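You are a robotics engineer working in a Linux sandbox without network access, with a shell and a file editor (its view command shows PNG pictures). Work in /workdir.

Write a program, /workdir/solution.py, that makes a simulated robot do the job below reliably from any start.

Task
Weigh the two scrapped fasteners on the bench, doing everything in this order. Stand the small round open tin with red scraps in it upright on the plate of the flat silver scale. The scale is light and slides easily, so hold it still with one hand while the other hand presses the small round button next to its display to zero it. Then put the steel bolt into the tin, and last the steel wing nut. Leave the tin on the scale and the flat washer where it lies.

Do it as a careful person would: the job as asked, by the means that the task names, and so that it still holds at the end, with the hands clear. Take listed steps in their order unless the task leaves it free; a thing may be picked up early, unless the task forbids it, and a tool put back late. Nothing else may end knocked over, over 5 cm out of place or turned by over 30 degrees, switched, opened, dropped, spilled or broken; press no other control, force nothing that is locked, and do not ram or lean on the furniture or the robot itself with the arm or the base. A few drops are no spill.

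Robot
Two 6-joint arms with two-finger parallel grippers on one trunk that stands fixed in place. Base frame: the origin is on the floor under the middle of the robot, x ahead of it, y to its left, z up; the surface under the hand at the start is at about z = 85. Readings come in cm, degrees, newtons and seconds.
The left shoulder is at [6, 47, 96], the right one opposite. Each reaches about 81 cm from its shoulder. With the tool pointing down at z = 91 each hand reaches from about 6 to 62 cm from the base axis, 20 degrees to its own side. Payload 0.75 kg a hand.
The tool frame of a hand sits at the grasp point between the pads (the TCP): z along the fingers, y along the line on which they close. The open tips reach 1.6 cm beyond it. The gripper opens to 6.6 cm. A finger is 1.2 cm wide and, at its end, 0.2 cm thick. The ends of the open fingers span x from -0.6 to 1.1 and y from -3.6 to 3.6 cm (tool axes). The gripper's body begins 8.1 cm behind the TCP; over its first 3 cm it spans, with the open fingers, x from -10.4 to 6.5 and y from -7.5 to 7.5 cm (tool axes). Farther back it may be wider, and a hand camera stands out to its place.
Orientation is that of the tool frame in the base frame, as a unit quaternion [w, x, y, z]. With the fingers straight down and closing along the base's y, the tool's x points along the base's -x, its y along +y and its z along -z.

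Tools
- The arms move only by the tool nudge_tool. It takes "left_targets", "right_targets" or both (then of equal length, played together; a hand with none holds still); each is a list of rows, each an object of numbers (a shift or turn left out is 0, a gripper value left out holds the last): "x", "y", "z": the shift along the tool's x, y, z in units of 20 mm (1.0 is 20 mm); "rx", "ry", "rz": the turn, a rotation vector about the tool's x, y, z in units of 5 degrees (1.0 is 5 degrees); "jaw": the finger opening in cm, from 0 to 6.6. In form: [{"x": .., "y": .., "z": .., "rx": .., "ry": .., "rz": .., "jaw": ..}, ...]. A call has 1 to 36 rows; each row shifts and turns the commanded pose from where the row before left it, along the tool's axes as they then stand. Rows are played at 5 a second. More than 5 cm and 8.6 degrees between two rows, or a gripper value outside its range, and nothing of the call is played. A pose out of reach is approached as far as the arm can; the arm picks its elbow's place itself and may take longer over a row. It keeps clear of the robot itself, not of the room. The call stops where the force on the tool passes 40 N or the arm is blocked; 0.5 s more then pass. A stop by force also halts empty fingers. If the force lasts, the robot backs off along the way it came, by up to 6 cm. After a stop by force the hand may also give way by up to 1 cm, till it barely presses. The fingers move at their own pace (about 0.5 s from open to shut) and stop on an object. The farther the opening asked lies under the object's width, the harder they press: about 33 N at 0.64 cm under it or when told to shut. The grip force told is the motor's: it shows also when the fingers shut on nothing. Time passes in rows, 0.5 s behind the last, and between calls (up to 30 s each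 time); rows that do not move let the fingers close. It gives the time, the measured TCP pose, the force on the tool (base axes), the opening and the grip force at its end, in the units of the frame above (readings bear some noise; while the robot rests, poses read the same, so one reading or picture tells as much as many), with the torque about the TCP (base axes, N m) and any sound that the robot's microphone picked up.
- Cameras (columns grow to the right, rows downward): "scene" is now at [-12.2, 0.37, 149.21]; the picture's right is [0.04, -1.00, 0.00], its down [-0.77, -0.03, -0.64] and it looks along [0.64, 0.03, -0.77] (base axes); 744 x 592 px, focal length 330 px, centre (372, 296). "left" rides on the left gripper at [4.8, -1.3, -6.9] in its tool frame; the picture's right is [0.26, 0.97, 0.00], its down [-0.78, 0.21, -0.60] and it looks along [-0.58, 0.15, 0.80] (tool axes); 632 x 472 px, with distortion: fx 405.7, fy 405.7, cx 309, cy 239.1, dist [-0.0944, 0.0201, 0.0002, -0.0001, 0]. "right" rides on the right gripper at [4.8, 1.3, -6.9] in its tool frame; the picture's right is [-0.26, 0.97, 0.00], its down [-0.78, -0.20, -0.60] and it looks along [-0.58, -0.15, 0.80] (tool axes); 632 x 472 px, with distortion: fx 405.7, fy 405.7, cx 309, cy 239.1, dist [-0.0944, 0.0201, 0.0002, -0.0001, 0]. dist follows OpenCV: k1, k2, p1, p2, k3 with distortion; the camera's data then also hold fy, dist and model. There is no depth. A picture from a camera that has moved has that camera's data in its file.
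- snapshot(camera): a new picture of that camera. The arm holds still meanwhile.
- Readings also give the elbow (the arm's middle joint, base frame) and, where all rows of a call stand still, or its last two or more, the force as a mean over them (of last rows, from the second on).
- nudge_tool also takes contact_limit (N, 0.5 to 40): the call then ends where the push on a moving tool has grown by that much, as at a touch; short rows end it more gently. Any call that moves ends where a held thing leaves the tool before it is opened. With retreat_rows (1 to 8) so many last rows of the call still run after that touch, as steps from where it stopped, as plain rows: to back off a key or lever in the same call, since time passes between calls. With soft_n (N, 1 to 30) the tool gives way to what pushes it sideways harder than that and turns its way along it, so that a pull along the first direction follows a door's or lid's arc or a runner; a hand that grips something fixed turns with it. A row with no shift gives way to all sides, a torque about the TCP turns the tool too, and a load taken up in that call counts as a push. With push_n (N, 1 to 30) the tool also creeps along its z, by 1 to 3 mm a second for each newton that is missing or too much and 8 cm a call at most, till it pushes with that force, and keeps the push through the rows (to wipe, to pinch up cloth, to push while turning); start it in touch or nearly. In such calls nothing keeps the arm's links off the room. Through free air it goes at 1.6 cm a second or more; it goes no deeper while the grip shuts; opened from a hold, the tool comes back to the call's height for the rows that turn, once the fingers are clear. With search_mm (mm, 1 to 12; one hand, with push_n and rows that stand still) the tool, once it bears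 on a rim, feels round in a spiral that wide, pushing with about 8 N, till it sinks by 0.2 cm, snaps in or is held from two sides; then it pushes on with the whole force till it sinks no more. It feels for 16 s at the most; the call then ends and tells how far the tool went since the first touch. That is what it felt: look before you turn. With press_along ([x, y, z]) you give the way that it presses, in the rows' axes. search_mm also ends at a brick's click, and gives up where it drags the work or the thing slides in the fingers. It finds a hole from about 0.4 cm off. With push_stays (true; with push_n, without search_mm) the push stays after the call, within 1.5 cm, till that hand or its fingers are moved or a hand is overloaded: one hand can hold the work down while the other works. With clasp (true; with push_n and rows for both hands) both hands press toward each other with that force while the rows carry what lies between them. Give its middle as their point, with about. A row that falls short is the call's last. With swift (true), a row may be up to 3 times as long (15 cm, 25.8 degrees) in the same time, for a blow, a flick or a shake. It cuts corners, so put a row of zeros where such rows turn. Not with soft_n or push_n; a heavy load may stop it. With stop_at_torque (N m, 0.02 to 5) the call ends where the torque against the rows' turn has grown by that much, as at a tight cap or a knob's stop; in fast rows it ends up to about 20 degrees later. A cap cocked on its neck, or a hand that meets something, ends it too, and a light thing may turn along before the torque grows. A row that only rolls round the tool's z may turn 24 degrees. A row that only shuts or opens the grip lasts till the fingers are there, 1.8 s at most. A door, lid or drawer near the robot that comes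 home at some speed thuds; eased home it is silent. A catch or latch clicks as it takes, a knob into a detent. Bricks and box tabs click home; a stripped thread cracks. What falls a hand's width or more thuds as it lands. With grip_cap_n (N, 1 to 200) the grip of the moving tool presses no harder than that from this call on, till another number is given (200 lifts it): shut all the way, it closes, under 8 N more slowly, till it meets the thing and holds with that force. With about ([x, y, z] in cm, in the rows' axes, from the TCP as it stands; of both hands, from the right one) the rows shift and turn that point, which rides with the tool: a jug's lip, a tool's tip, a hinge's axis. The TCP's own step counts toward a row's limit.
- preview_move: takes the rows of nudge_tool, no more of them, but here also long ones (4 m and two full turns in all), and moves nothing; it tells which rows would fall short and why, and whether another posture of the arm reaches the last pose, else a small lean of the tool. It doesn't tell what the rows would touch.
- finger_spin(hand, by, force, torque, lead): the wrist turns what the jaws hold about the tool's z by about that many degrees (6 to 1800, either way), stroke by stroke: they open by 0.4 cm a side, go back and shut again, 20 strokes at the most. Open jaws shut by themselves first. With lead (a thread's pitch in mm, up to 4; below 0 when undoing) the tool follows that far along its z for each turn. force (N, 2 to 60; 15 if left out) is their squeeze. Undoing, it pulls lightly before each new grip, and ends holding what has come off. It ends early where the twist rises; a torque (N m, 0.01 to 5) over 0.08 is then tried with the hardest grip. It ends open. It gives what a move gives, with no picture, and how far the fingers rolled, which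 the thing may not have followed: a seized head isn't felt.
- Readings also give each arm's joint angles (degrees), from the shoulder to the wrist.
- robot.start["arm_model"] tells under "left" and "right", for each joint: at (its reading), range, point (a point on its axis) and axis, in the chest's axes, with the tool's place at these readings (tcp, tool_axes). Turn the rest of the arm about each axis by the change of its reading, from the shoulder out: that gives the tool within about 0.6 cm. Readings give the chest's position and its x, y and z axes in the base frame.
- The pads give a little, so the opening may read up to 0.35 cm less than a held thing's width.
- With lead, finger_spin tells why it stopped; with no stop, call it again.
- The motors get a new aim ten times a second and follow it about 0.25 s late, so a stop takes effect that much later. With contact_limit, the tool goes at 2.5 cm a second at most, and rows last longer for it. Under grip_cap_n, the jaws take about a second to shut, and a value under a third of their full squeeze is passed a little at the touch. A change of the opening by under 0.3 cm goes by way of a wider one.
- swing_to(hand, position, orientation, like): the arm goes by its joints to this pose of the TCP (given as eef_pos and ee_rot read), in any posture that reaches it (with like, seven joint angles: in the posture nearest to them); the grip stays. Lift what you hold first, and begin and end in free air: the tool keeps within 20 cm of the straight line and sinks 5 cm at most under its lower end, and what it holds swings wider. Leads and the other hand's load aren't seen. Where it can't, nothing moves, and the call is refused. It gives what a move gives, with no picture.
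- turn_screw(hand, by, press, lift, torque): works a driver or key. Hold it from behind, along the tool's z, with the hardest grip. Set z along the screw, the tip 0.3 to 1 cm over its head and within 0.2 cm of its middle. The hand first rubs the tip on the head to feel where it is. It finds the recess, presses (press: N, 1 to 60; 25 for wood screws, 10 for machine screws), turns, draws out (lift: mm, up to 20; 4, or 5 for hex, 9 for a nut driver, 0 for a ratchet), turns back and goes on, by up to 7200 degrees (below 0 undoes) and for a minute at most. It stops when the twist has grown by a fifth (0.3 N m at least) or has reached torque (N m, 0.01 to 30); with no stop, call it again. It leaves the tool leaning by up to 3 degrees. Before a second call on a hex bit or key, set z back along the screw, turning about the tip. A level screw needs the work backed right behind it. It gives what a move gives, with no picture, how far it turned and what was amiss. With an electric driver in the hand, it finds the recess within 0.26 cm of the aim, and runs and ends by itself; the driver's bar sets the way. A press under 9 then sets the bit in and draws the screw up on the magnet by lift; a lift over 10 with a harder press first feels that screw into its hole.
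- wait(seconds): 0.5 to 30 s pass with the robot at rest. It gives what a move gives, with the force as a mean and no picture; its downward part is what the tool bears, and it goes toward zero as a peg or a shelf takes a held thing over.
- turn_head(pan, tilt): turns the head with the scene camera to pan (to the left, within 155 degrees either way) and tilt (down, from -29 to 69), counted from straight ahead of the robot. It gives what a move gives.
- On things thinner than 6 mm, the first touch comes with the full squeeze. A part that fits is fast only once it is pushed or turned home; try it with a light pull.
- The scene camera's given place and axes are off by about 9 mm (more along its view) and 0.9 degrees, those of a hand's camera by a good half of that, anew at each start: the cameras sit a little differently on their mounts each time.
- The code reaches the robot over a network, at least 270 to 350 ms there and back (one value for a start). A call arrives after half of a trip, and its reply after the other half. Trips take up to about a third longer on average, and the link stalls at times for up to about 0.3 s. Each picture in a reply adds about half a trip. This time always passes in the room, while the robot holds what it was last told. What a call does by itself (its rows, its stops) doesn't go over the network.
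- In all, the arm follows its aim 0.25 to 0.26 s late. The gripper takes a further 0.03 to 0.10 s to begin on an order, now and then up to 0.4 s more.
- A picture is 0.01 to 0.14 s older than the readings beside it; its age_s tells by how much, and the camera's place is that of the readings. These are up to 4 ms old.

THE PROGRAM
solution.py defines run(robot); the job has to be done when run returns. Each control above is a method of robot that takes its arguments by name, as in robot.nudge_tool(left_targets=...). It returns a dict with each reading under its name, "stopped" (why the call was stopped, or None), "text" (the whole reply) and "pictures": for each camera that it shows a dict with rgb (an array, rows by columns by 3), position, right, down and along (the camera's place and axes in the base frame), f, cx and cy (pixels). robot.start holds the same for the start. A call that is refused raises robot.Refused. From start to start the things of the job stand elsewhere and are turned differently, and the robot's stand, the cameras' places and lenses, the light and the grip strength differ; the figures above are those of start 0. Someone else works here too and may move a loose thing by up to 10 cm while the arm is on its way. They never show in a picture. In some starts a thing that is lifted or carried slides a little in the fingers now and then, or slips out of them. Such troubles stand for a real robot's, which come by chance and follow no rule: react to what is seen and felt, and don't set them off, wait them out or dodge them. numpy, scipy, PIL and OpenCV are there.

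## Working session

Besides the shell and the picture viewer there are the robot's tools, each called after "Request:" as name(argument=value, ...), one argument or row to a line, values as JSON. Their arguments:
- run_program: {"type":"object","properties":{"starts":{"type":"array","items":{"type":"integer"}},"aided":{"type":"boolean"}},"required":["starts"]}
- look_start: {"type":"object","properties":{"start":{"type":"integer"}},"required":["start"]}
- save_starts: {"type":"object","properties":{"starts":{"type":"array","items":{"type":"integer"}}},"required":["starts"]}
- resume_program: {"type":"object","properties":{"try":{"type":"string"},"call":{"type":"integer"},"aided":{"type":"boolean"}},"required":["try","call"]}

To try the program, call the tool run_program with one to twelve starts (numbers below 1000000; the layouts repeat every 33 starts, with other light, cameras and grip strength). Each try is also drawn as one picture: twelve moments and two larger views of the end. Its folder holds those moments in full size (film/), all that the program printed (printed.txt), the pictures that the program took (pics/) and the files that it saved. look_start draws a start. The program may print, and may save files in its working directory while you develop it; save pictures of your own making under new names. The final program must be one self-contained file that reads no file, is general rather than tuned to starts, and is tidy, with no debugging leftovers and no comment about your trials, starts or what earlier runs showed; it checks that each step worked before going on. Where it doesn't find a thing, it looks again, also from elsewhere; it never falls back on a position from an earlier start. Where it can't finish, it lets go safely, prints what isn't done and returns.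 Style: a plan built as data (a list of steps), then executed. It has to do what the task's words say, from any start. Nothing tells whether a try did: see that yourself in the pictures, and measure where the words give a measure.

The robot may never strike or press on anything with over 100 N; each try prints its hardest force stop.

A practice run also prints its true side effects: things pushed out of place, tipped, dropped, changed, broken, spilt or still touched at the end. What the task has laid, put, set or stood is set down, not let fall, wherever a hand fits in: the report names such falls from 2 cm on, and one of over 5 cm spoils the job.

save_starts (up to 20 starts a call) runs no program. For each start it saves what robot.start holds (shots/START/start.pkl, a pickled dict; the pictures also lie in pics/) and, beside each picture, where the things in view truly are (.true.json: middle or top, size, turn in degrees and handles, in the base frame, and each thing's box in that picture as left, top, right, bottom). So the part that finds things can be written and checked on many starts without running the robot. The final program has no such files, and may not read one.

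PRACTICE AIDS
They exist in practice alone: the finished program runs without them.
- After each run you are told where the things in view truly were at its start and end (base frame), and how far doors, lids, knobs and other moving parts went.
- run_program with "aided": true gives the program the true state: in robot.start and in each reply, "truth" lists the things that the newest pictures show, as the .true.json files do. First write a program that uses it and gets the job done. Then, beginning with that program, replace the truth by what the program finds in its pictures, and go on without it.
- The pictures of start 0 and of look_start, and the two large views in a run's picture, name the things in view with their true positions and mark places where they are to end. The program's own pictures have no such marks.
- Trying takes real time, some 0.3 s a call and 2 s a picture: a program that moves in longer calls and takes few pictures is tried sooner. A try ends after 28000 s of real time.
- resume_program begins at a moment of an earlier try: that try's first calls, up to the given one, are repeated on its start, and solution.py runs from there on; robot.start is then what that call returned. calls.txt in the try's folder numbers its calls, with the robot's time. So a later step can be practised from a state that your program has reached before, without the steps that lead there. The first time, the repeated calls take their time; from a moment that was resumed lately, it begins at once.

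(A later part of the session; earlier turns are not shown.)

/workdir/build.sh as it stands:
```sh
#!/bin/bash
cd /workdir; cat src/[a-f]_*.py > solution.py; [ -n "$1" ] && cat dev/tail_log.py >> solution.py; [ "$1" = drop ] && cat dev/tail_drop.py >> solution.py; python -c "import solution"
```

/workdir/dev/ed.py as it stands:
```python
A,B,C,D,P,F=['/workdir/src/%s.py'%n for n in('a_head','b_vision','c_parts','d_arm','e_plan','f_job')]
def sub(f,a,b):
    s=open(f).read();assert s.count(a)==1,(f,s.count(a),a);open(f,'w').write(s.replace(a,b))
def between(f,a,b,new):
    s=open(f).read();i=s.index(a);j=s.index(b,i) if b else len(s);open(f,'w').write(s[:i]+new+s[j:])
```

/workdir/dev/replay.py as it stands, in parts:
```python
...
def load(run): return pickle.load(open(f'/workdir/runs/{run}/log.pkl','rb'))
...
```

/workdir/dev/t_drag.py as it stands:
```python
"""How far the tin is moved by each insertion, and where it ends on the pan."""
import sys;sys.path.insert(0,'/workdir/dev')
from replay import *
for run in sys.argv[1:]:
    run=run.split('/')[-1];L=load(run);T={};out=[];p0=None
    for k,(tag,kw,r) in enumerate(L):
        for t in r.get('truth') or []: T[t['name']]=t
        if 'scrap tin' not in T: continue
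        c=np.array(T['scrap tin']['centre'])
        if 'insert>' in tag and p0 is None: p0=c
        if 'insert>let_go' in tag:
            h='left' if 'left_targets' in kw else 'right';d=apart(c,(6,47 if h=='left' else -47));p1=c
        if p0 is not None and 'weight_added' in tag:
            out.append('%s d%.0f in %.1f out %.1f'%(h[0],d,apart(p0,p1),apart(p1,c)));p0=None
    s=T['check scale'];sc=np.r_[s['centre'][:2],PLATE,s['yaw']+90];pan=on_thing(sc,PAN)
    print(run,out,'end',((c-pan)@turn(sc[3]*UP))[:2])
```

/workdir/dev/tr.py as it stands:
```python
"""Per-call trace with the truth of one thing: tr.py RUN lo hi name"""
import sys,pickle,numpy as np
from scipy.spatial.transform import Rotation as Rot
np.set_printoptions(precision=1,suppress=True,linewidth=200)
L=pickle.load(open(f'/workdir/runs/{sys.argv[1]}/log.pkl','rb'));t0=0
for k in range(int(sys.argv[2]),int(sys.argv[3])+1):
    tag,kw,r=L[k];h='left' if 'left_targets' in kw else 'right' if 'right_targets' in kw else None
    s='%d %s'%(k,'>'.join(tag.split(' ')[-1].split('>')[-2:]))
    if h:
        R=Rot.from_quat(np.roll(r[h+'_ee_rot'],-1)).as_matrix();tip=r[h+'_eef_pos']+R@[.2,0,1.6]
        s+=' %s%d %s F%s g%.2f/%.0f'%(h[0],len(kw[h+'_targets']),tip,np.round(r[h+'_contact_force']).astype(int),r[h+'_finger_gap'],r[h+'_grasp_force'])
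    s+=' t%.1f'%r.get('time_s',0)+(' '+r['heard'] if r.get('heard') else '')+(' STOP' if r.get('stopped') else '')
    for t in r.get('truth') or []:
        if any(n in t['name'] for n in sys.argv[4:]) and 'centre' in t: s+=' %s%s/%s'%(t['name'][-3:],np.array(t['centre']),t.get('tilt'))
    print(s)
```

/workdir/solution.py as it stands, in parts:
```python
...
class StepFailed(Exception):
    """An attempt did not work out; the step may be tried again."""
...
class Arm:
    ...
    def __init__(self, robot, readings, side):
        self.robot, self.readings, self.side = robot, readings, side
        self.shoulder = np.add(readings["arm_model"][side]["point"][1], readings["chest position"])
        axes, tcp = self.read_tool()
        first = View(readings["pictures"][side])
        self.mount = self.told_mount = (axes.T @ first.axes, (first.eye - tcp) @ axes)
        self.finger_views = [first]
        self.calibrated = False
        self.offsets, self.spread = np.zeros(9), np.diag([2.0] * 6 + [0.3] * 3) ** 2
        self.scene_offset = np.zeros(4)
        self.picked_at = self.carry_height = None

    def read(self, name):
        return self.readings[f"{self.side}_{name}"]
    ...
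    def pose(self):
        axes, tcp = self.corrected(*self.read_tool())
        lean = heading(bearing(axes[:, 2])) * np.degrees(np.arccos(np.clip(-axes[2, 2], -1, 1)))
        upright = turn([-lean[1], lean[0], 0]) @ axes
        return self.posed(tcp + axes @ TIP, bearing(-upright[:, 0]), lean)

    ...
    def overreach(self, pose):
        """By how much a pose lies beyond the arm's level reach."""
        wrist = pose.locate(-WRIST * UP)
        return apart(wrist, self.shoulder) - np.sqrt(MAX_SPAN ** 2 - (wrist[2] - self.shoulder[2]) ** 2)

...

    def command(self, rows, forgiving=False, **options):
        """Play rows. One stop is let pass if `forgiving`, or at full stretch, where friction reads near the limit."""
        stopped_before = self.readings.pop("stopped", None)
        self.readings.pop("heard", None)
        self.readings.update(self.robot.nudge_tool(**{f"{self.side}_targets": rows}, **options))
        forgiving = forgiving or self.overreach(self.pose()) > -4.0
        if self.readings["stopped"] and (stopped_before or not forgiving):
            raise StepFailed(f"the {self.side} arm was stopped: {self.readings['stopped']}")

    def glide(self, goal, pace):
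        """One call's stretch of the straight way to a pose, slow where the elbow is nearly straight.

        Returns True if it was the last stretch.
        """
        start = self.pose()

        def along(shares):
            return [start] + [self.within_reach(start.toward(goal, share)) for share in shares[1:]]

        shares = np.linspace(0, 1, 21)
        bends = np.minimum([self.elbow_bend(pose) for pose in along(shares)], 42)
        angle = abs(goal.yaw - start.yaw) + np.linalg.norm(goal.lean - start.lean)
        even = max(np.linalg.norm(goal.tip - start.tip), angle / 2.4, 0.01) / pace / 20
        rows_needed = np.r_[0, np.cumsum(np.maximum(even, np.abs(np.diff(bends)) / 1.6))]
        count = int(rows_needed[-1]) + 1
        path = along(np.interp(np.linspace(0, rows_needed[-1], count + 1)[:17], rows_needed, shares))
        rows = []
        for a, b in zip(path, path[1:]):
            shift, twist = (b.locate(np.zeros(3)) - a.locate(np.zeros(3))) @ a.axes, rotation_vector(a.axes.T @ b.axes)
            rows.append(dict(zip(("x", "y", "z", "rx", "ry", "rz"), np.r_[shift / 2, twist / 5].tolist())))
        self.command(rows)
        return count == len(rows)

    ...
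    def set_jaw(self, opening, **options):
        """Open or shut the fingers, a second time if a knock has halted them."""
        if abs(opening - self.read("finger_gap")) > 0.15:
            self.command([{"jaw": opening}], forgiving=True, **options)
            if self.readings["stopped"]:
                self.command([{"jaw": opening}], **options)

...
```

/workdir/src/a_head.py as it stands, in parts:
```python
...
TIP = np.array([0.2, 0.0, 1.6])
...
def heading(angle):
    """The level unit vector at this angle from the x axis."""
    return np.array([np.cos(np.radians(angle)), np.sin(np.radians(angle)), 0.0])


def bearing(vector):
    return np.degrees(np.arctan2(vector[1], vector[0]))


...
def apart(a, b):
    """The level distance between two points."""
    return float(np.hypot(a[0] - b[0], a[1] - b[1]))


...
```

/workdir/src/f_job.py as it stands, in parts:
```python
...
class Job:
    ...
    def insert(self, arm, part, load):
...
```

Request:
run_program(
  starts=[380,413,446,378,337,334,352,332],
  aided=true,
)

```text
start 380: the program ran to its end; ended at 511 s after 280 calls; force stops 8, the hardest at 40 N; side effects: none; picture: runs/031_start380/film.png
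truly, at the start (base frame, cm): scrap tin middle [24.3, 23.2, 88.5], turned -176.0 degrees; check scale pan top [56.1, 0.4, 86.8], turned -98.0 degrees; check scale middle [54.3, 0.6, 85.9], turned -98.0 degrees; check scale tare button middle [45.0, -3.7, 86.9], slid to -0.0 (shut 0.0, open 0.2); bolt middle [27.7, -35.0, 85.9], turned 61.0 degrees; wing nut middle [38.1, -18.0, 86.0], turned 7.0 degrees; washer middle [27.0, 11.7, 85.1], turned -90.0 degrees; used post cap middle [23.8, 21.2, 86.0], turned -176.0 degrees; used post cap middle [24.3, 23.2, 86.0], turned -176.0 degrees; used post cap middle [24.8, 25.2, 86.0], turned -176.0 degrees; right bench drawer middle [37.9, 5.0, 71.9], slid to 0.0 (shut 0.0, open 38.0)
truly, at the end (base frame, cm): scrap tin middle [53.7, 2.4, 90.3], turned -180.0 degrees; check scale pan top [56.1, 0.3, 86.8], turned -98.0 degrees; check scale middle [54.3, 0.6, 85.9], turned -98.0 degrees; check scale tare button middle [45.1, -3.7, 86.9], slid to -0.0 (shut 0.0, open 0.2); bolt middle [54.1, 1.6, 89.0], turned 120.0 degrees; wing nut middle [55.6, 3.4, 89.1], turned -119.0 degrees; dark tray middle [61.5, 48.0, 87.5], turned -88.0 degrees
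truly, parts that move: check scale tare button slides from 0 (shut) to 2 (open) mm: -0 at the start, -0 to 2 on the way, -0 at the end; right bench drawer slides from 0 (shut) to 380 (open) mm: 0 at the start, 0 to 0 on the way, 0 at the end; power switch of the date coder turns from 8 (shut) to -8 (open) degrees: 8 at the start, 8 to 8 on the way, 8 at the end; lane dial turns from -135 (shut) to 135 (open) degrees: -135 at the start, -135 to -135 on the way, -135 at the end; lever of the date coder turns from 90 (shut) to 0 (open) degrees: 90 at the start, 90 to 90 on the way, 90 at the end; clamp dial turns from -40 (shut) to 40 (open) degrees: -40 at the start, -40 to -40 on the way, -40 at the end; direction dial turns from -40 (shut) to 40 (open) degrees: 40 at the start, 40 to 40 on the way, 40 at the end; START key slides from 0 (shut) to 5 (open) mm: -0 at the start, -0 to -0 on the way, -0 at the end
Done: stand the tin on the scale
Done: hold the scale and zero it
Trying to put the bolt into the tin: the left arm was stopped: stopped in row 4 (left hand): the force on the tool passed its limit at 40 N (the readings are from after the stop); the commanded pose is now the measured one
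Done: put the bolt into the tin
Trying to put the wing nut into the tin: the right arm was stopped: stopped in row 3 (right hand): the force on the tool passed its limit at 40 N (the readings are from after the stop); the commanded pose is now the measured one
Done: put the wing nut into the tin
Done: leave the tin on the scale with the hands clear

start 413: the program ran to its end; ended at 451 s after 247 calls; force stops 7, the hardest at 40 N; side effects: none; picture: runs/031_start413/film.png
truly, at the start (base frame, cm): scrap tin middle [24.3, 23.2, 88.5], turned -176.0 degrees; check scale pan top [56.1, 0.3, 86.8], turned -98.0 degrees; check scale middle [54.3, 0.6, 85.9], turned -98.0 degrees; check scale tare button middle [45.0, -3.7, 86.9], slid to -0.0 (shut 0.0, open 0.2); bolt middle [27.7, -35.0, 85.9], turned 61.0 degrees; wing nut middle [38.1, -18.0, 86.0], turned 7.0 degrees; washer middle [27.0, 11.7, 85.1], turned -90.0 degrees; used post cap middle [23.8, 21.2, 86.0], turned -176.0 degrees; used post cap middle [24.3, 23.2, 86.0], turned -176.0 degrees; used post cap middle [24.8, 25.2, 86.0], turned -176.0 degrees; right bench drawer middle [37.9, 5.0, 71.9], slid to 0.0 (shut 0.0, open 38.0)
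truly, at the end (base frame, cm): scrap tin middle [54.7, 1.1, 90.3], turned 173.0 degrees; check scale middle [54.3, 0.6, 85.9], turned -98.0 degrees; check scale tare button middle [45.1, -3.7, 86.9], slid to -0.0 (shut 0.0, open 0.2); wing nut middle [54.6, 0.7, 89.2], turned 45.0 degrees; dark tray middle [61.5, 48.0, 87.5], turned -89.0 degrees; washer middle [27.0, 11.7, 85.1], turned -90.0 degrees
truly, parts that move: check scale tare button slides from 0 (shut) to 2 (open) mm: -0 at the start, -0 to 2 on the way, -0 at the end; right bench drawer slides from 0 (shut) to 380 (open) mm: 0 at the start, 0 to 0 on the way, 0 at the end; power switch of the date coder turns from 8 (shut) to -8 (open) degrees: 8 at the start, 8 to 8 on the way, 8 at the end; lane dial turns from -135 (shut) to 135 (open) degrees: -135 at the start, -135 to -135 on the way, -135 at the end; lever of the date coder turns from 90 (shut) to 0 (open) degrees: 90 at the start, 90 to 90 on the way, 90 at the end; clamp dial turns from -40 (shut) to 40 (open) degrees: -40 at the start, -40 to -40 on the way, -40 at the end; direction dial turns from -40 (shut) to 40 (open) degrees: 40 at the start, 40 to 40 on the way, 40 at the end; START key slides from 0 (shut) to 5 (open) mm: -0 at the start, -0 to -0 on the way, -0 at the end
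Done: stand the tin on the scale
Done: hold the scale and zero it
Done: put the bolt into the tin
Trying to put the wing nut into the tin: the right arm was stopped: stopped in row 3 (right hand): the force on the tool passed its limit at 40 N (the readings are from after the stop); the commanded pose is now the measured one
Done: put the wing nut into the tin
Done: leave the tin on the scale with the hands clear

start 446: the program ran to its end; ended at 393 s after 233 calls; force stops 11, the hardest at 40 N; side effects: none; picture: runs/031_start446/film.png
truly, at the start (base frame, cm): scrap tin middle [24.3, 23.2, 88.5], turned -176.0 degrees; check scale pan top [56.1, 0.4, 86.8], turned -98.0 degrees; check scale middle [54.3, 0.6, 85.9], turned -98.0 degrees; check scale tare button middle [45.0, -3.7, 86.9], slid to -0.0 (shut 0.0, open 0.2); bolt middle [27.7, -35.0, 85.9], turned 61.0 degrees; wing nut middle [38.1, -18.0, 86.0], turned 7.0 degrees; washer middle [27.0, 11.7, 85.1], turned -90.0 degrees; used post cap middle [23.8, 21.2, 86.0], turned -176.0 degrees; used post cap middle [24.3, 23.2, 86.0], turned -176.0 degrees; used post cap middle [24.8, 25.2, 86.0], turned -176.0 degrees; right bench drawer middle [37.9, 5.0, 71.9], slid to 0.0 (shut 0.0, open 38.0)
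truly, at the end (base frame, cm): scrap tin middle [54.8, 1.7, 90.3], turned -178.0 degrees; check scale middle [54.3, 0.6, 85.9], turned -98.0 degrees; check scale tare button middle [45.1, -3.7, 86.9], slid to -0.0 (shut 0.0, open 0.2); dark tray middle [61.5, 48.0, 87.5], turned -88.0 degrees
truly, parts that move: check scale tare button slides from 0 (shut) to 2 (open) mm: -0 at the start, -0 to 2 on the way, -0 at the end; right bench drawer slides from 0 (shut) to 380 (open) mm: 0 at the start, 0 to 0 on the way, 0 at the end; power switch of the date coder turns from 8 (shut) to -8 (open) degrees: 8 at the start, 8 to 8 on the way, 8 at the end; lane dial turns from -135 (shut) to 135 (open) degrees: -135 at the start, -135 to -135 on the way, -135 at the end; direction dial turns from -40 (shut) to 40 (open) degrees: 40 at the start, 40 to 40 on the way, 40 at the end; lever of the date coder turns from 90 (shut) to 0 (open) degrees: 90 at the start, 90 to 90 on the way, 90 at the end; clamp dial turns from -40 (shut) to 40 (open) degrees: -40 at the start, -40 to -40 on the way, -40 at the end; START key slides from 0 (shut) to 5 (open) mm: -0 at the start, -0 to -0 on the way, -0 at the end
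Done: stand the tin on the scale
Done: hold the scale and zero it
Done: put the bolt into the tin
Trying to put the wing nut into the tin: the right arm was stopped: stopped in row 3 (right hand): the force on the tool passed its limit at 40 N (the readings are from after the stop); the commanded pose is now the measured one
While backing off: the right arm was stopped: stopped in row 4 (right hand): the force on the tool passed its limit at 40 N (the readings are from after the stop); the commanded pose is now the measured one
Trying to put the wing nut into the tin: the wing nut isn't where it was seen
Done: put the wing nut into the tin
Done: leave the tin on the scale with the hands clear

start 378: the program ran to its end; ended at 342 s after 184 calls; force stops 0; side effects: none; picture: runs/031_start378/film.png
truly, at the start (base frame, cm): scrap tin middle [44.2, 22.2, 88.5], turned 97.0 degrees; check scale pan top [53.2, -0.7, 86.8], turned -78.0 degrees; check scale middle [51.4, -1.1, 85.9], turned -78.0 degrees; check scale tare button middle [44.2, -8.3, 86.9], slid to -0.0 (shut 0.0, open 0.2); bolt middle [35.2, -31.5, 85.9], turned -177.0 degrees; wing nut middle [62.9, -15.6, 86.0], turned 123.0 degrees; washer middle [35.9, 20.0, 85.1], turned -90.0 degrees; used post cap middle [44.2, 22.2, 86.0], turned 97.0 degrees; used post cap middle [46.3, 21.9, 86.0], turned 97.0 degrees; right bench drawer middle [42.9, 5.0, 71.9], slid to 0.0 (shut 0.0, open 38.0)
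truly, at the end (base frame, cm): scrap tin middle [50.7, -1.0, 90.3], turned 77.0 degrees; check scale middle [51.4, -1.1, 85.9], turned -78.0 degrees; check scale tare button middle [44.2, -8.3, 86.9], slid to -0.0 (shut 0.0, open 0.2); wing nut middle [51.0, -0.4, 89.0], turned -65.0 degrees; washer middle [35.9, 20.0, 85.1], turned -90.0 degrees
truly, parts that move: check scale tare button slides from 0 (shut) to 2 (open) mm: -0 at the start, -0 to 2 on the way, -0 at the end; right bench drawer slides from 0 (shut) to 380 (open) mm: 0 at the start, 0 to 0 on the way, 0 at the end; lane dial turns from -135 (shut) to 135 (open) degrees: -135 at the start, -135 to -135 on the way, -135 at the end; power switch of the date coder turns from 8 (shut) to -8 (open) degrees: 8 at the start, 8 to 8 on the way, 8 at the end; direction dial turns from -40 (shut) to 40 (open) degrees: 40 at the start, 40 to 40 on the way, 40 at the end; START key slides from 0 (shut) to 5 (open) mm: -0 at the start, -0 to -0 on the way, -0 at the end; clamp dial turns from -40 (shut) to 40 (open) degrees: -40 at the start, -40 to -40 on the way, -40 at the end; main switch of the conveyor turns from -40 (shut) to 40 (open) degrees: -40 at the start, -40 to -40 on the way, -40 at the end
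Done: stand the tin on the scale
Done: hold the scale and zero it
Done: put the bolt into the tin
Trying to put the wing nut into the tin: the wing nut isn't in the right hand
Done: put the wing nut into the tin
Done: leave the tin on the scale with the hands clear

start 337: the program ran to its end; ended at 368 s after 211 calls; force stops 0; side effects: none; picture: runs/031_start337/film.png
truly, at the start (base frame, cm): scrap tin middle [32.8, 34.4, 88.5], turned 104.0 degrees; check scale pan top [51.2, 4.3, 86.8], turned -110.0 degrees; check scale middle [49.5, 4.9, 85.9], turned -110.0 degrees; check scale tare button middle [39.6, 2.6, 86.9], slid to -0.0 (shut 0.0, open 0.2); bolt middle [33.9, -19.4, 85.9], turned 165.0 degrees; wing nut middle [44.3, -25.6, 86.0], turned -36.0 degrees; washer middle [27.0, 23.3, 85.1], turned -90.0 degrees; used post cap middle [30.7, 34.5, 86.0], turned 104.0 degrees; used post cap middle [32.8, 34.4, 86.0], turned 104.0 degrees; used post cap middle [34.9, 34.3, 86.0], turned 104.0 degrees; right bench drawer middle [37.9, 5.0, 71.9], slid to 0.0 (shut 0.0, open 38.0)
truly, at the end (base frame, cm): scrap tin middle [49.8, 3.7, 90.3], turned 52.0 degrees; check scale middle [49.5, 4.9, 85.9], turned -110.0 degrees; check scale tare button middle [39.6, 2.6, 86.9], slid to -0.0 (shut 0.0, open 0.2); bolt middle [49.2, 3.6, 89.0], turned -132.0 degrees; wing nut middle [51.0, 2.4, 89.2], turned -43.0 degrees; washer middle [27.0, 23.3, 85.1], turned -90.0 degrees; dark tray middle [61.5, 48.0, 87.5], turned -89.0 degrees
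truly, parts that move: check scale tare button slides from 0 (shut) to 2 (open) mm: -0 at the start, -0 to 2 on the way, -0 at the end; right bench drawer slides from 0 (shut) to 380 (open) mm: 0 at the start, 0 to 0 on the way, 0 at the end; power switch of the date coder turns from 8 (shut) to -8 (open) degrees: 8 at the start, 8 to 8 on the way, 8 at the end; lane dial turns from -135 (shut) to 135 (open) degrees: -135 at the start, -135 to -135 on the way, -135 at the end; lever of the date coder turns from 90 (shut) to 0 (open) degrees: 90 at the start, 90 to 90 on the way, 90 at the end; direction dial turns from -40 (shut) to 40 (open) degrees: 40 at the start, 40 to 40 on the way, 40 at the end; START key slides from 0 (shut) to 5 (open) mm: -0 at the start, -0 to -0 on the way, -0 at the end; STOP key slides from 0 (shut) to 5 (open) mm: -0 at the start, -0 to -0 on the way, -0 at the end
Done: stand the tin on the scale
Done: hold the scale and zero it
Done: put the bolt into the tin
Done: put the wing nut into the tin
Done: leave the tin on the scale with the hands clear

start 334: the program ran to its end; ended at 387 s after 219 calls; force stops 0; side effects: none; picture: runs/031_start334/film.png
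truly, at the start (base frame, cm): scrap tin middle [38.4, 36.2, 88.5], turned 108.0 degrees; check scale pan top [37.9, 14.5, 86.8], turned -82.0 degrees; check scale middle [36.1, 14.2, 85.9], turned -82.0 degrees; check scale tare button middle [28.4, 7.5, 86.9], slid to -0.0 (shut 0.0, open 0.2); bolt middle [36.4, -22.1, 85.9], turned -82.0 degrees; wing nut middle [35.7, -14.7, 86.0], turned 43.0 degrees; washer middle [27.0, 31.3, 85.1], turned -90.0 degrees; used post cap middle [36.3, 36.2, 86.0], turned 108.0 degrees; used post cap middle [38.4, 36.2, 86.0], turned 108.0 degrees; used post cap middle [40.5, 36.2, 86.0], turned 108.0 degrees
truly, at the end (base frame, cm): scrap tin middle [37.1, 12.9, 90.3], turned 106.0 degrees; check scale middle [36.1, 14.2, 85.9], turned -82.0 degrees; check scale tare button middle [28.4, 7.5, 86.9], slid to -0.0 (shut 0.0, open 0.2); bolt middle [37.0, 13.8, 89.0], turned -48.0 degrees; wing nut middle [35.4, 13.3, 89.4], turned -174.0 degrees; washer middle [27.0, 31.3, 85.1], turned -90.0 degrees; dark tray middle [61.5, 48.0, 87.5], turned -88.0 degrees
truly, parts that move: check scale tare button slides from 0 (shut) to 2 (open) mm: -0 at the start, -0 to 2 on the way, -0 at the end; right bench drawer slides from 0 (shut) to 380 (open) mm: 0 at the start, 0 to 0 on the way, 0 at the end; lane dial turns from -135 (shut) to 135 (open) degrees: -135 at the start, -135 to -135 on the way, -135 at the end
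Done: stand the tin on the scale
Done: hold the scale and zero it
Done: put the bolt into the tin
Done: put the wing nut into the tin
Done: leave the tin on the scale with the hands clear

start 352: the program ran to its end; ended at 402 s after 230 calls; force stops 0; side effects: none; picture: runs/031_start352/film.png
truly, at the start (base frame, cm): scrap tin middle [35.9, 45.8, 88.5], turned 152.0 degrees; check scale pan top [39.4, 16.4, 86.8], turned -65.0 degrees; check scale middle [37.8, 15.6, 85.9], turned -65.0 degrees; check scale tare button middle [32.4, 6.9, 86.9], slid to -0.0 (shut 0.0, open 0.2); bolt middle [22.3, -15.2, 85.9], turned -150.0 degrees; wing nut middle [35.7, -12.0, 86.0], turned 63.0 degrees; washer middle [27.0, 34.3, 85.1], turned -90.0 degrees; used post cap middle [34.4, 44.3, 86.0], turned 152.0 degrees; used post cap middle [35.9, 45.8, 86.0], turned 152.0 degrees; used post cap middle [37.4, 47.3, 86.0], turned 152.0 degrees
truly, at the end (base frame, cm): scrap tin middle [39.1, 15.0, 90.3], turned 160.0 degrees; check scale middle [37.8, 15.6, 85.9], turned -65.0 degrees; check scale tare button middle [32.4, 6.9, 86.9], slid to -0.0 (shut 0.0, open 0.2); wing nut middle [39.7, 15.6, 88.5], turned 125.0 degrees; washer middle [27.0, 34.3, 85.1], turned -90.0 degrees; used post cap middle [40.7, 16.9, 87.8], turned 151.0 degrees; dark tray middle [61.5, 53.0, 87.5], turned -88.0 degrees
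truly, parts that move: check scale tare button slides from 0 (shut) to 2 (open) mm: -0 at the start, -0 to 2 on the way, -0 at the end; right bench drawer slides from 0 (shut) to 380 (open) mm: 0 at the start, 0 to 0 on the way, 0 at the end; lane dial turns from -135 (shut) to 135 (open) degrees: -135 at the start, -135 to -135 on the way, -135 at the end
Done: stand the tin on the scale
Done: hold the scale and zero it
Done: put the bolt into the tin
Done: put the wing nut into the tin
Done: leave the tin on the scale with the hands clear

start 332: the program ran to its end; ended at 273 s after 151 calls; force stops 0; side effects: none; picture: runs/031_start332/film.png
truly, at the start (base frame, cm): scrap tin middle [27.7, 28.8, 88.5], turned -35.0 degrees; check scale pan top [39.1, -2.5, 86.8], turned -82.0 degrees; check scale middle [37.3, -2.8, 85.9], turned -82.0 degrees; check scale tare button middle [29.6, -9.5, 86.9], slid to -0.0 (shut 0.0, open 0.2); bolt middle [35.0, -30.4, 85.9], turned 96.0 degrees; wing nut middle [33.7, -22.2, 86.0], turned 53.0 degrees; washer middle [27.0, 12.4, 85.1], turned -90.0 degrees; used post cap middle [26.1, 27.5, 86.0], turned -35.0 degrees; used post cap middle [27.7, 28.8, 86.0], turned -35.0 degrees; used post cap middle [29.3, 30.1, 86.0], turned -35.0 degrees; right bench drawer middle [37.9, 10.0, 71.9], slid to 0.0 (shut 0.0, open 38.0)
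truly, at the end (base frame, cm): scrap tin middle [38.0, -2.2, 90.3], turned -54.0 degrees; check scale middle [37.3, -2.8, 85.9], turned -82.0 degrees; check scale tare button middle [29.6, -9.5, 86.9], slid to -0.0 (shut 0.0, open 0.2); bolt middle [38.4, -3.1, 88.8], turned 53.0 degrees; dark tray middle [61.5, 53.0, 87.5], turned -88.0 degrees
truly, parts that move: check scale tare button slides from 0 (shut) to 2 (open) mm: -0 at the start, -0 to 1.2 on the way, -0 at the end; right bench drawer slides from 0 (shut) to 380 (open) mm: 0 at the start, 0 to 0 on the way, 0 at the end; direction dial turns from -40 (shut) to 40 (open) degrees: 40 at the start, 40 to 40 on the way, 40 at the end; lane dial turns from -135 (shut) to 135 (open) degrees: -135 at the start, -135 to -135 on the way, -135 at the end
Done: stand the tin on the scale
Done: hold the scale and zero it
Done: put the bolt into the tin
Done: put the wing nut into the tin
Done: leave the tin on the scale with the hands clear
```

```bash
cd /workdir && python dev/audit.py runs/031_*; python dev/t_drag.py runs/031_*
```

```text
start332 18:gripl 0.38 z88.3 L6 | 31:down z89.5 L7 | 63:click | 92:gripr 0.85 z85.0 L1 | 104:in z88.7 L2 | 127:gripr 1.17 z85.0 L1 | 143:in z88.4 L3 | END olt:IN nut:IN
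start334 17:gripl 0.33 z88.3 L5 | 27:down z89.9 L6 | 59:click | 91:gripr 0.82 z85.0 L1 | 101:down z85.1 L1 | 125:gripl 0.84 z84.9 L2 | 140:in z88.5 L2 | 161:gripr 1.17 z85.0 L1 | 171:down z85.0 L1 | 194:gripl 1.16 z84.9 L2 | 210:in z89.2 L2 | 210:g nut->[35.4 13.4 89.4] | END olt:IN nut:IN
start337 17:gripl 0.29 z88.2 L5 | 30:down z91.3 L7 | 71:click | 106:gripr 0.84 z85.2 L3 | 122:in z90.8 L31 | 122:bolt->[49.2  3.7 89. ] | 148:gripr 1.15 z85.1 L3 | 158:down z85.4 L4 | 183:gripl 1.15 z85.1 L1 | 200:in z90.0 L16 | 200:g nut->[51.   2.4 89.2] | END olt:IN nut:IN
start352 17:gripl 0.31 z88.0 L2 | 27:down z90.8 L2 | 62:click | 97:gripr 0.85 z85.1 L4 | 107:down z85.1 L5 | 130:gripl 0.85 z85.1 L3 | 147:in z88.7 L3 | 168:gripr 1.17 z85.0 L4 | 178:down z85.1 L5 | 204:gripl 1.15 z85.2 L3 | 222:in z88.6 L2 | 222:bolt->[38.7 14.5 88.1] | END olt:IN nut:IN
start378 20:gripl 0.38 z89.2 L27 | 30:down z91.0 L27 | 66:click | 94:gripr 0.84 z85.0 L0 | 108:in z89.9 L24 | 108:bolt->[50.4 -0.7 89. ] | 134:gripr 0.41 z85.6 L25 | 135:STOP[pick_up>move stopped in row 3 (right hand): the held thing left the tool; the commanded pose is now the] | 135:GAP 0.00 z85.1 | 135:g nut->[ 62.2 -13.   85.6] | 159:gripr 1.35 z86.2 L33 | 162:GAP 1.11 z98.5 | 176:in z90.0 L24 | END olt:IN nut:IN
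start380 18:gripl 0.49 z88.8 L29 | 30:down z90.0 L29 | 31:p tin->[53.7  2.4 90.3] | 66:click | 100:STOP[grip>set_jaw 40N] | 100:gripr 2.89 z85.0 L2 | 101:gripr 0.86 z85.1 L2 | 111:down z85.2 L2 | 140:gripl 0.86 z84.8 L3 | 146:STOP[travel>move 40N] | 156:in z90.4 L26 | 157:STOP[insert>move 40N] | 158:STOP[insert>move 40N] | 219:gripr 1.20 z85.1 L1 | 226:STOP[travel>move 40N] | 238:in z91.7 L34 | 238:g nut->[55.6  3.4 89.1] | 239:STOP[insert>move 40N] | 240:STOP[insert>move 40N] | 243:STOP[travel>move 40N] | END olt:IN nut:IN
start413 17:gripl 0.32 z88.6 L26 | 28:down z90.4 L26 | 34:STOP[travel>move 40N] | 69:click | 101:STOP[grip>set_jaw 40N] | 101:gripr 1.24 z85.1 L2 | 102:gripr 0.85 z85.1 L2 | 112:down z85.2 L2 | 147:gripl 0.85 z84.8 L1 | 165:in z90.8 L32 | 165:bolt->[56.3  2.  88.6] | 189:gripr 1.17 z85.1 L1 | 196:STOP[travel>move 40N] | 198:STOP[travel>move 40N] | 206:in z91.9 L34 | 207:STOP[insert>move 40N] | 208:STOP[insert>move 40N] | 211:STOP[travel>move 40N] | END olt:IN nut:IN
start446 18:gripl 0.37 z88.8 L26 | 29:down z90.5 L27 | 35:STOP[travel>move 40N] | 68:click | 100:gripr 0.84 z85.0 L2 | 108:STOP[insert>move 40N] | 117:in z91.7 L35 | 118:STOP[insert>move 40N] | 121:STOP[insert>set_jaw 40N] | 146:gripr 1.17 z85.1 L2 | 152:STOP[travel>move 40N] | 153:STOP[travel>move 40N] | 156:STOP[travel>move 40N] | 157:STOP[travel>move 40N] | 159:STOP[travel>move 40N] | 168:down z85.1 L2 | 183:g nut->[ 42.4 -21.3  86. ] | 208:gripr 1.17 z85.1 L1 | 223:in z91.7 L34 | 223:g nut->[55.4  2.7 89.2] | 224:STOP[insert>move 40N] | 226:STOP[insert>move 40N] | END olt:IN nut:IN
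031_start332 ['r d55 in 0.0 out 0.0', 'r d55 in 0.1 out 0.4'] end [-1.02  0.5 ]
031_start334 ['l d46 in 0.3 out 0.0', 'l d46 in 0.1 out 0.0'] end [-0.99 -1.43]
031_start337 ['r d67 in 0.2 out 0.1', 'l d62 in 0.0 out 0.0'] end [-1.11 -1.03]
031_start352 ['l d45 in 0.0 out 0.0', 'l d46 in 0.7 out 0.1'] end [-0.88 -1.09]
031_start378 ['r d64 in 0.4 out 0.0', 'r d64 in 0.2 out 0.0'] end [-2.46  0.24]
031_start380 ['l d65 in 0.1 out 0.0', 'r d69 in 0.0 out 0.0'] end [-2.64  1.7 ]
031_start413 ['l d67 in 0.2 out 0.1', 'r d68 in 0.0 out 0.0'] end [-1.47  0.55]
031_start446 ['r d69 in 0.2 out 0.0', 'r d69 in 0.1 out 0.0'] end [-1.46  1.16]
```

```bash
cd /workdir && cat > dev/t_stop.py <<'E'
import sys,glob;sys.path.insert(0,'/workdir/dev')
from replay import *
from collections import defaultdict
rows=[]
for run in sys.argv[1:]:
    run=run.split('/')[-1];L=load(run);prev=L[0][2]
    for k,(tag,kw,r) in enumerate(L):
        if 'left_targets' in kw or 'right_targets' in kw:
            h='left' if 'left_targets' in kw else 'right'
            e0,e1=prev[h+'_joint angles'][3],r[h+'_joint angles'][3]
            st=bool(r.get('stopped')) and 'force' in r['stopped']
            rows.append((run[-3:],k,tag.split('>')[-2]+'>'+tag.split('>')[-1],e0,e1,st,np.linalg.norm(r[h+'_contact_force']),len(kw[h+'_targets'])))
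        if 'left_joint angles' in r: prev=r
pickle.dump(rows,open('dev/stops.pkl','wb'))
for lo,hi in((0,16),(16,19),(19,21),(21,23),(23,25),(25,27),(27,30),(30,34),(34,40),(40,50),(50,180)):
    s=[x for x in rows if lo<=min(x[3],x[4])<hi]
    if s: print(lo,hi,len(s),'stops',sum(x[5] for x in s),'F90 %.0f'%np.percentile([x[6] for x in s],90))
for x in rows:
    if x[5] and x[0] in('380','413','446'): print(x)
E
python dev/t_stop.py runs/02[6-9]_* runs/03[01]_* 2>&1 | tail -50
```

```text
0 16 1 stops 0 F90 36
16 19 1 stops 0 F90 36
21 23 2 stops 0 F90 25
23 25 3 stops 0 F90 28
25 27 8 stops 0 F90 34
27 30 54 stops 5 F90 36
30 34 489 stops 26 F90 35
34 40 673 stops 21 F90 35
40 50 892 stops 1 F90 32
50 180 5138 stops 4 F90 20
('380', 112, 'insert>set_jaw', 33.7, 34.6, True, np.float64(28.385383562671826), 1)
('380', 116, 'travel>move', 32.0, 33.4, True, np.float64(16.05179117731102), 13)
('380', 174, 'insert>move', 37.9, 38.5, True, np.float64(14.393401265857907), 2)
('380', 100, 'grip>set_jaw', 138.6, 138.6, True, np.float64(4.1388404173149755), 1)
('380', 146, 'travel>move', 30.2, 36.0, True, np.float64(33.05419791796497), 16)
('380', 157, 'insert>move', 35.6, 37.3, True, np.float64(36.750646252821184), 5)
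('380', 158, 'insert>move', 37.3, 37.0, True, np.float64(35.513659343976364), 4)
('380', 226, 'travel>move', 38.3, 40.1, True, np.float64(19.507947098554478), 1)
('380', 239, 'insert>move', 37.6, 37.8, True, np.float64(35.158782686549316), 4)
('380', 240, 'insert>move', 37.8, 39.8, True, np.float64(13.789126150702952), 3)
('380', 243, 'travel>move', 32.0, 38.1, True, np.float64(29.53133928557931), 16)
('413', 34, 'travel>move', 31.1, 35.3, True, np.float64(27.996606937270094), 16)
('413', 101, 'grip>set_jaw', 138.4, 138.4, True, np.float64(1.7146428199482244), 1)
('413', 196, 'travel>move', 38.5, 40.9, True, np.float64(6.622688275919379), 2)
('413', 198, 'travel>move', 40.6, 40.9, True, np.float64(4.431703961232068), 1)
('413', 207, 'insert>move', 38.4, 39.5, True, np.float64(34.32215028228855), 4)
('413', 208, 'insert>move', 39.5, 40.3, True, np.float64(6.7111846942250075), 3)
('413', 211, 'travel>move', 33.4, 36.4, True, np.float64(30.655015902784978), 16)
('446', 35, 'travel>move', 32.6, 38.5, True, np.float64(34.036157244906484), 16)
('446', 108, 'insert>move', 38.9, 40.0, True, np.float64(7.398648525237565), 2)
('446', 118, 'insert>move', 39.4, 40.5, True, np.float64(23.874672772626646), 4)
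('446', 121, 'insert>set_jaw', 39.7, 40.3, True, np.float64(24.06595105122588), 1)
('446', 152, 'travel>move', 28.6, 36.4, True, np.float64(10.61602562167217), 8)
('446', 153, 'travel>move', 36.4, 39.1, True, np.float64(20.800240383226342), 3)
('446', 156, 'travel>move', 32.3, 33.1, True, np.float64(21.04518947408172), 1)
('446', 157, 'travel>move', 33.1, 37.0, True, np.float64(13.003076559030173), 16)
('446', 159, 'travel>move', 31.9, 37.1, True, np.float64(27.138901967470975), 16)
('446', 224, 'insert>move', 38.0, 38.8, True, np.float64(11.804236527620073), 4)
('446', 226, 'insert>move', 38.3, 39.0, True, np.float64(3.6592348927063973), 2)
```

```bash
cd /workdir && python dev/tr.py 031_start380 155 163; echo; python dev/tr.py 031_start380 237 245; echo; python dev/tr.py 031_start446 150 161;  python - <<'E'
import pickle
L=pickle.load(open('/workdir/runs/031_start380/log.pkl','rb'))
for k in (157,158,239): print(L[k][2]['text'][:420]); print([{a:round(b,2) for a,b in r.items()} for r in L[k][1].get('left_targets',L[k][1].get('right_targets'))][:2])
E
```

```text
155 insert>lower l2 [54.4  0.9 90.4] F[-27  26  -5] g0.86/20 t275.3
156 let_go>set_jaw l1 [54.5  0.9 90.4] F[-22  19  -4] g1.65/0 t276.8
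157 insert>move l5 [54.3  1.1 91. ] F[-27  25  -5] g1.65/0 t278.3 STOP
158 insert>move l4 [54.3  1.1 92.3] F[-25  24  -6] g1.65/0 t279.8 STOP
159 travel>move l4 [52.8  2.5 95.7] F[ -1   0 -10] g1.65/0 t281.4
160 travel>move l3 [52.9  2.5 99.1] F[ -1   2 -10] g1.65/0 t282.9
161 travel>move l16 [ 44.7  16.5 102. ] F[ 16 -12   4] g1.65/0 t286.9
162 travel>move l13 [ 25.1  49.2 106.9] F[12  1  6] g1.65/0 t290.3
163 travel>move l1 [ 25.4  50.1 107.9] F[ -9   0 -11] g1.65/0 t291.3

237 insert>lower r1 [54.1  2.9 92. ] F[5 6 6] g1.20/20 t423.2
238 let_go>set_jaw r1 [54.   2.9 91.7] F[-16 -16  -6] g1.99/0 t424.8
239 insert>move r4 [54.2  2.6 92.8] F[-24 -26  -6] g1.99/0 t426.4 STOP
240 insert>move r3 [54.2  2.7 92.9] F[9 8 6] g1.99/0 t428.0 STOP
241 travel>move r5 [53.5  1.8 96.1] F[ -4  -4 -10] g1.99/0 t429.8
242 travel>move r2 [53.4  1.8 98.9] F[ -1  -2 -10] g1.99/0 t431.0
243 travel>move r16 [52.8  1.2 99.7] F[-20 -20  -9] g1.99/0 t432.6 STOP
244 travel>move r16 [ 40.8 -20.7 102.2] F[14 11  3] g1.99/0 t436.7
245 travel>move r12 [ 24.6 -49.6 107.6] F[9 0 4] g1.99/0 t440.0

150 travel>move r16 [ 53.   -1.9 102.2] F[-21 -21  -9] g1.17/30 t258.8
151 travel>move r7 [ 55.5   1.9 100. ] F[-25 -25  -9] g1.17/30 t261.0
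152 travel>move r8 [55.4  1.8 95.2] F[-7 -7 -3] g1.17/30 t263.1 STOP
153 travel>move r3 [55.2  1.6 95.1] F[-14 -15  -3] g1.17/30 t264.6 STOP
154 travel>move r5 [54.7  1.  97.6] F[-9 -8 -9] g1.17/30 t266.4
155 travel>move r2 [54.8  1.  98.7] F[ 8  7 -4] g1.17/30 t267.6
156 travel>move r1 [ 54.8   1.1 100. ] F[14 14  7] g1.17/30 t268.9 STOP
157 travel>move r16 [54.2  0.5 98. ] F[9 9 5] g1.17/29 t270.5 STOP
158 travel>move r3 [ 54.1   0.4 100.4] F[-26 -25 -10] g1.17/31 t271.9
159 travel>move r16 [53.4 -0.3 97.6] F[-18 -18  -9] g1.17/30 t273.5 STOP
160 travel>move r16 [ 43.8 -11.4  97.7] F[17 17  3] g1.17/30 t277.5
161 travel>move r5 [ 38.1 -17.8  99.5] F[16 14  3] g1.17/30 t279.3
time_s: 278.3
left_eef_pos: [53.96, 1.52, 92.55]
left_ee_rot: [0.21, 0.357, 0.906, -0.088]
left_contact_force: [-26.6, 24.9, -4.8]
left_moment: [-0.26, -0.3, 0.0]
left_finger_gap: 1.65
left_grasp_force: 0.0
left_joint angles: [43.4, 51.7, 0.0, 37.3, 0.4, 64.7, 0.2]
left_elbow: [25.79, 28.3, 109.9]
right_eef_pos: [25.66, -49.8, 110.13]
right_ee_rot: [0.015, 0.003, 1.0, 0.01]
right_contact_force: [-0.8, -0.7, -0.1]
rig
[{'x': -0.24, 'y': -0.01, 'z': -0.6, 'rx': -0.0, 'ry': -0.23, 'rz': 0.01}, {'x': -0.25, 'y': -0.01, 'z': -0.6, 'rx': -0.0, 'ry': -0.23, 'rz': 0.01}]
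time_s: 279.8
left_eef_pos: [53.93, 1.5, 93.83]
left_ee_rot: [0.217, 0.357, 0.904, -0.092]
left_contact_force: [-24.9, 24.5, -6.4]
left_moment: [-0.25, -0.22, -0.03]
left_finger_gap: 1.65
left_grasp_force: 0.0
left_joint angles: [43.3, 50.7, 0.0, 37.0, 0.5, 65.1, 0.2]
left_elbow: [25.62, 28.49, 110.41]
right_eef_pos: [25.66, -49.8, 110.13]
right_ee_rot: [0.015, 0.003, 1.0, 0.01]
right_contact_force: [-0.2, -0.8, 0.0]
[{'x': -0.3, 'y': -0.01, 'z': -0.67, 'rx': 0.0, 'ry': -0.27, 'rz': 0.01}, {'x': -0.31, 'y': -0.01, 'z': -0.67, 'rx': 0.0, 'ry': -0.27, 'rz': 0.01}]
time_s: 426.4
left_eef_pos: [25.38, 49.57, 109.04]
left_ee_rot: [0.02, -0.007, 1.0, -0.023]
left_contact_force: [-0.9, -1.0, -0.3]
left_moment: [0.04, -0.04, 0.01]
left_finger_gap: 6.55
left_grasp_force: 0.0
left_joint angles: [-10.6, -31.9, 0.0, 113.6, 2.9, 96.5, -9.5]
left_elbow: [-4.59, 45.0, 124.6]
right_eef_pos: [53.66, 2.01, 94.21]
right_ee_rot: [0.269, -0.364, 0.884, 0.123]
right_contact_force: [-23.5, -25.5, 
[{'x': -0.34, 'y': -0.01, 'z': -0.56, 'rx': 0.02, 'ry': -0.22, 'rz': -0.01}, {'x': -0.35, 'y': -0.01, 'z': -0.56, 'rx': 0.02, 'ry': -0.22, 'rz': -0.01}]
```

```bash
cd /workdir && python - <<'E'
import sys;sys.path.insert(0,'dev')
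from ed import *
between(D,"    def command(self","    def glide(",'''    def command(self, rows, stops_allowed=0, **options):
        """Play rows. At full stretch, where friction alone reads near the force limit, two stops in a row may pass."""
        self.readings.pop("heard", None)
        self.readings.update(self.robot.nudge_tool(**{f"{self.side}_targets": rows}, **options))
        self.stops = self.stops + 1 if self.readings["stopped"] else 0
        if self.stops > (2 if self.overreach(self.pose()) > -4.0 else stops_allowed):
            self.stops = 0
            raise StepFailed(f"the {self.side} arm was stopped: {self.readings['stopped']}")

''')
sub(D,'''            self.command([{"jaw": opening}], forgiving=True, **options)
            if self.readings["stopped"]:
''','''            self.command([{"jaw": opening}], stops_allowed=1, **options)
            if self.stops:
''')
sub(D,"        self.picked_at = self.carry_height = None\n","        self.picked_at = self.carry_height = None\n        self.stops = 0\n")
E
grep -n "forgiving\|stopped" src/*.py; cat dev/tail_log.py; ./build.sh dev; awk 'length>120' solution.py
```

```text
src/d_arm.py:176:        self.stops = self.stops + 1 if self.readings["stopped"] else 0
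src/d_arm.py:179:            raise StepFailed(f"the {self.side} arm was stopped: {self.readings['stopped']}")
src/d_arm.py:234:        """Ease down the line from one pose to another. Returns how far short a touch has stopped the hand."""


# ---- development only: log every call
import pickle as _pickle
np.set_printoptions(precision=2, suppress=True, linewidth=200)
class _Proxy:
    def __init__(s, robot):
        s._r = robot; s.start = robot.start; s.Refused = robot.Refused; s.log = [("start", {}, dict(robot.start))]; s.tag = ""; s.truth = {}
        s._note(robot.start)
    def _note(s, rep):
        for t in rep.get("truth") or []: s.truth[t["name"]] = t
    def __getattr__(s, name):
        f = getattr(s._r, name)
        def call(**kw):
            rep = f(**kw); s._note(rep)
            import traceback
            tag = s.tag or ">".join(fr.name for fr in traceback.extract_stack()[:-1] if "solution" in fr.filename and fr.name not in ("run", "_inner_run", "<module>", "command", "glide", "_command"))
            s.log.append((name + " " + tag, kw, dict(rep)))
            return rep
        return call
_inner_run = run
def run(robot):
    p = _Proxy(robot)
    try:
        _inner_run(p)
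    finally:
        _pickle.dump(p.log, open("log.pkl", "wb"))
        s._r = robot; s.start = robot.start; s.Refused = robot.Refused; s.log = [("start", {}, dict(robot.start))]; s.tag = ""; s.truth = {}
            tag = s.tag or ">".join(fr.name for fr in traceback.extract_stack()[:-1] if "solution" in fr.filename and fr.name not in ("run", "_inner_run", "<module>", "command", "glide", "_command"))
```

```bash
cd /workdir && python dev/tr.py 031_start378 122 136 "wing nut"; echo; python dev/tr.py 030_start345 127 140 "wing nut"; python dev/audit.py runs/027_start279 runs/019_start213 runs/010_start81
```

```text
122 travel>move r14 [ 61.2 -16.5  98.8] F[-28 -17 -10] g3.81/0 t228.4 nut[ 62.9 -15.6  86. ]/0
123 travel>move r12 [ 61.5 -16.1  90.4] F[5 2 7] g3.81/0 t231.7 nut[ 62.9 -15.6  86. ]/0
124 travel>move r1 [ 61.4 -16.1  89.7] F[6 3 6] g3.81/0 t232.8 nut[ 62.9 -15.6  86. ]/0
125 sight_part>look t0.0 nut[ 62.9 -15.6  86. ]/0
126 land>move r5 [ 63.1 -16.4  86.8] F[-28 -16  -2] g3.81/0 t235.5 nut[ 62.9 -15.6  86. ]/0
127 land>move r1 [ 63.5 -16.2  86.9] F[-2 -1  3] g3.81/0 t236.6 nut[ 62.9 -15.6  86. ]/0
128 land>lower r2 [ 63.5 -16.2  86.1] F[6 4 5] g3.81/0 t237.8 nut[ 62.9 -15.6  86. ]/0
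129 land>touch_down r6 [ 63.6 -16.3  85.8] F[ 1  1 13] g3.83/1 t239.9 nut[ 62.9 -15.6  86. ]/0
130 land>touch_down r6 [ 63.7 -16.3  85.8] F[-2 -2 12] g3.83/1 t241.9 nut[ 62.9 -15.6  86. ]/0
131 pick_up>set_jaw r1 [ 63.7 -16.2  85.4] F[ 4  2 12] g1.86/1 t243.2 nut[ 63.5 -15.1  86. ]/5
132 pick_up>touch_down r6 [ 63.7 -16.2  85.4] F[-2 -1  9] g1.84/0 t245.2 nut[ 63.5 -15.2  86. ]/4
133 pick_up>touch_down r6 [ 63.7 -16.2  85.4] F[-2 -2  9] g1.84/0 t247.3 nut[ 63.5 -15.2  86. ]/3
134 grip>set_jaw r1 [ 63.8 -16.2  85.6] F[ 0  0 10] g0.41/33 t248.6 nut[ 63.8 -15.1  86. ]/6
135 pick_up>move r3 [ 62.7 -16.7  85.1] F[-19 -12  -2] g0.00/23 t250.2 STOP nut[ 62.2 -13.   85.6]/90
136 pick_up>move r3 [ 62.8 -16.6  86.5] F[20 12 -4] g0.00/23 t251.7 nut[ 62.2 -13.   85.6]/90

127 travel>move r1 [ 55.4 -19.6  98.6] F[-25 -12  -8] g3.78/0 t242.9 nut[ 62.9 -15.6  86. ]/0
128 travel>move r14 [ 61.2 -16.6  98.5] F[-12  -8  -2] g3.78/0 t246.9 nut[ 62.9 -15.6  86. ]/0
129 travel>move r12 [ 61.4 -16.2  90.2] F[10  5  6] g3.78/0 t250.2 nut[ 62.9 -15.6  86. ]/0
130 sight_part>look t0.0 nut[ 62.9 -15.6  86. ]/0
131 land>move r5 [ 63.2 -16.3  87.2] F[-29 -16  -4] g3.78/0 t253.0 nut[ 62.9 -15.6  86. ]/0
132 land>move r1 [ 63.3 -16.2  87.2] F[-23 -14  -1] g3.78/0 t254.0 nut[ 62.9 -15.6  86. ]/0
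133 land>lower r2 [ 63.6 -16.3  86.1] F[-23 -12   1] g3.78/0 t255.3 nut[ 62.9 -15.6  86. ]/0
134 land>touch_down r6 [ 63.9 -16.1  85.7] F[17 11 16] g3.86/2 t257.5 nut[ 62.9 -15.6  86. ]/0
135 land>touch_down r6 [ 63.9 -16.1  85.7] F[-2 -1  6] g3.78/0 t259.7 nut[ 62.9 -15.6  86. ]/0
136 pick_up>set_jaw r1 [ 63.8 -16.2  85.6] F[3 3 5] g1.79/0 t261.1 nut[ 63.7 -15.1  86. ]/0
137 pick_up>touch_down r6 [ 64.1 -16.   85.3] F[0 1 8] g1.79/1 t263.2 nut[ 63.8 -15.   86.1]/13
138 pick_up>touch_down r6 [ 64.  -16.   85.4] F[5 3 9] g1.79/1 t265.4 nut[ 63.8 -15.   86.1]/13
139 grip>set_jaw r1 [ 64.  -16.2  85. ] F[3 1 4] g0.00/26 t266.6 nut[ 63.3 -14.7  85.6]/90
140 travel>move r8 [ 62.  -17.5  95.1] F[ -3   0 -10] g0.00/26 t269.2 nut[ 63.3 -14.7  85.6]/90
start279 21:gripl 0.37 z88.9 L26 | 31:down z91.2 L26 | 67:click | 91:bolt->[ 32.8 -27.   85.9] | 103:gripr 0.84 z85.0 L1 | 106:STOP[travel>move stopped in row 6 (right hand): the held thing left the tool; the commanded pose is now the] | 106:GAP 0.00 z98.9 | 106:bolt->[ 31.8 -24.9  85.6] | 124:gripr 0.86 z85.0 L1 | 138:in z89.5 L23 | 138:bolt->[51.7 -2.4 87.8] | 163:gripr 1.23 z85.4 L24 | 177:in z89.8 L23 | END olt:IN nut:IN
start213 21:gripl 0.31 z89.2 L29 | 32:down z91.1 L30 | 69:click | 101:gripr 0.83 z85.0 L1 | 105:thud | 105:GAP 0.00 z100.3 | END olt:OUT[46.5 -7.5 87.4] nut:OUT[ 62.9 -15.6  86. ]
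start81 20:gripl 0.26 z89.9 L26 | 29:down z91.7 L25 | 62:click | 93:gripr 0.83 z85.0 L1 | 113:in z90.3 L23 | 113:bolt->[50.6 -0.9 87.8] | 137:gripr 0.00 z85.7 L24 | 137:g nut->[ 64.  -15.1  86. ] | 138:g nut->[ 62.8 -16.   85.6] | 159:gripr 0.80 z85.5 L27 | 174:in z90.2 L23 | 174:g nut->[51.9 -1.9 88.6] | END olt:IN nut:IN
```

```bash
cd /workdir && cat > dev/t_grip.py <<'E'
import sys,glob;sys.path.insert(0,'/workdir/dev')
from replay import *
out=[]
for run in sys.argv[1:]:
    run=run.split('/')[-1]
    try: L=load(run)
    except Exception: continue
    T={};p0=None
    for k,(tag,kw,r) in enumerate(L):
        for t in r.get('truth') or []: T[t['name']]=t
        h='left' if 'left_targets' in kw else 'right'
        if 'pick_up>land>move' in tag or 'pick_up>sight_part' in tag:
            p0={n:np.array(T[n]['centre']) for n in('bolt','wing nut') if n in T};t0={n:T[n].get('tilt') for n in p0}
            if 'move' in tag: R=Rotation.from_quat(np.roll(r[h+'_ee_rot'],-1)).as_matrix();aim=r[h+'_eef_pos']+R@TIP
        if 'pick_up>grip' in tag and p0 and not r.get('stopped'):
            R=Rotation.from_quat(np.roll(r[h+'_ee_rot'],-1)).as_matrix();tip=r[h+'_eef_pos']+R@TIP
            n=min(p0,key=lambda n:apart(p0[n],tip));sh=np.array([6,47 if h=='left' else -47,96]);o=heading(bearing(tip-sh))
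            y=R[:,1]*np.sign(R[:,1]@o);d=np.array(T[n]['centre'])-p0[n]
            slant=np.degrees(np.arcsin(abs(R[2,1])));lean=np.degrees(np.arccos(-R[2,2]))
            nxt=L[k+1][2].get(h+'_finger_gap',-1)
            out.append((slant,'%s %s %s d%.0f lean%.0f slant%.0f y.o%.1f push%.1f creep%.1f gap%.2f>%.2f tilt%s>%s'%(run[-3:],h[0],n[-3:],apart(tip,sh),lean,slant,y@o,d@y,(tip-aim)@o,r[h+'_finger_gap'],nxt,t0[n],T[n].get('tilt'))))
for s,l in sorted(out)[::-1][:32]: print(l)
print(len(out))
E
python dev/t_grip.py runs/01[0-9]_* runs/020_* runs/02[6-9]_* runs/03[01]_* 2>&1 | tail -50
```

```text
Traceback (most recent call last):
  File "/workdir/dev/t_grip.py", line 21, in <module>
    out.append((slant,'%s %s %s d%.0f lean%.0f slant%.0f y.o%.1f push%.1f creep%.1f gap%.2f>%.2f tilt%s>%s'%(run[-3:],h[0],n[-3:],apart(tip,sh),lean,slant,y@o,d@y,(tip-aim)@o,r[h+'_finger_gap'],nxt,t0[n],T[n].get('tilt'))))
                                                                                                                                                                        ^^^
NameError: name 'aim' is not defined. Did you mean: 'Arm'?
```

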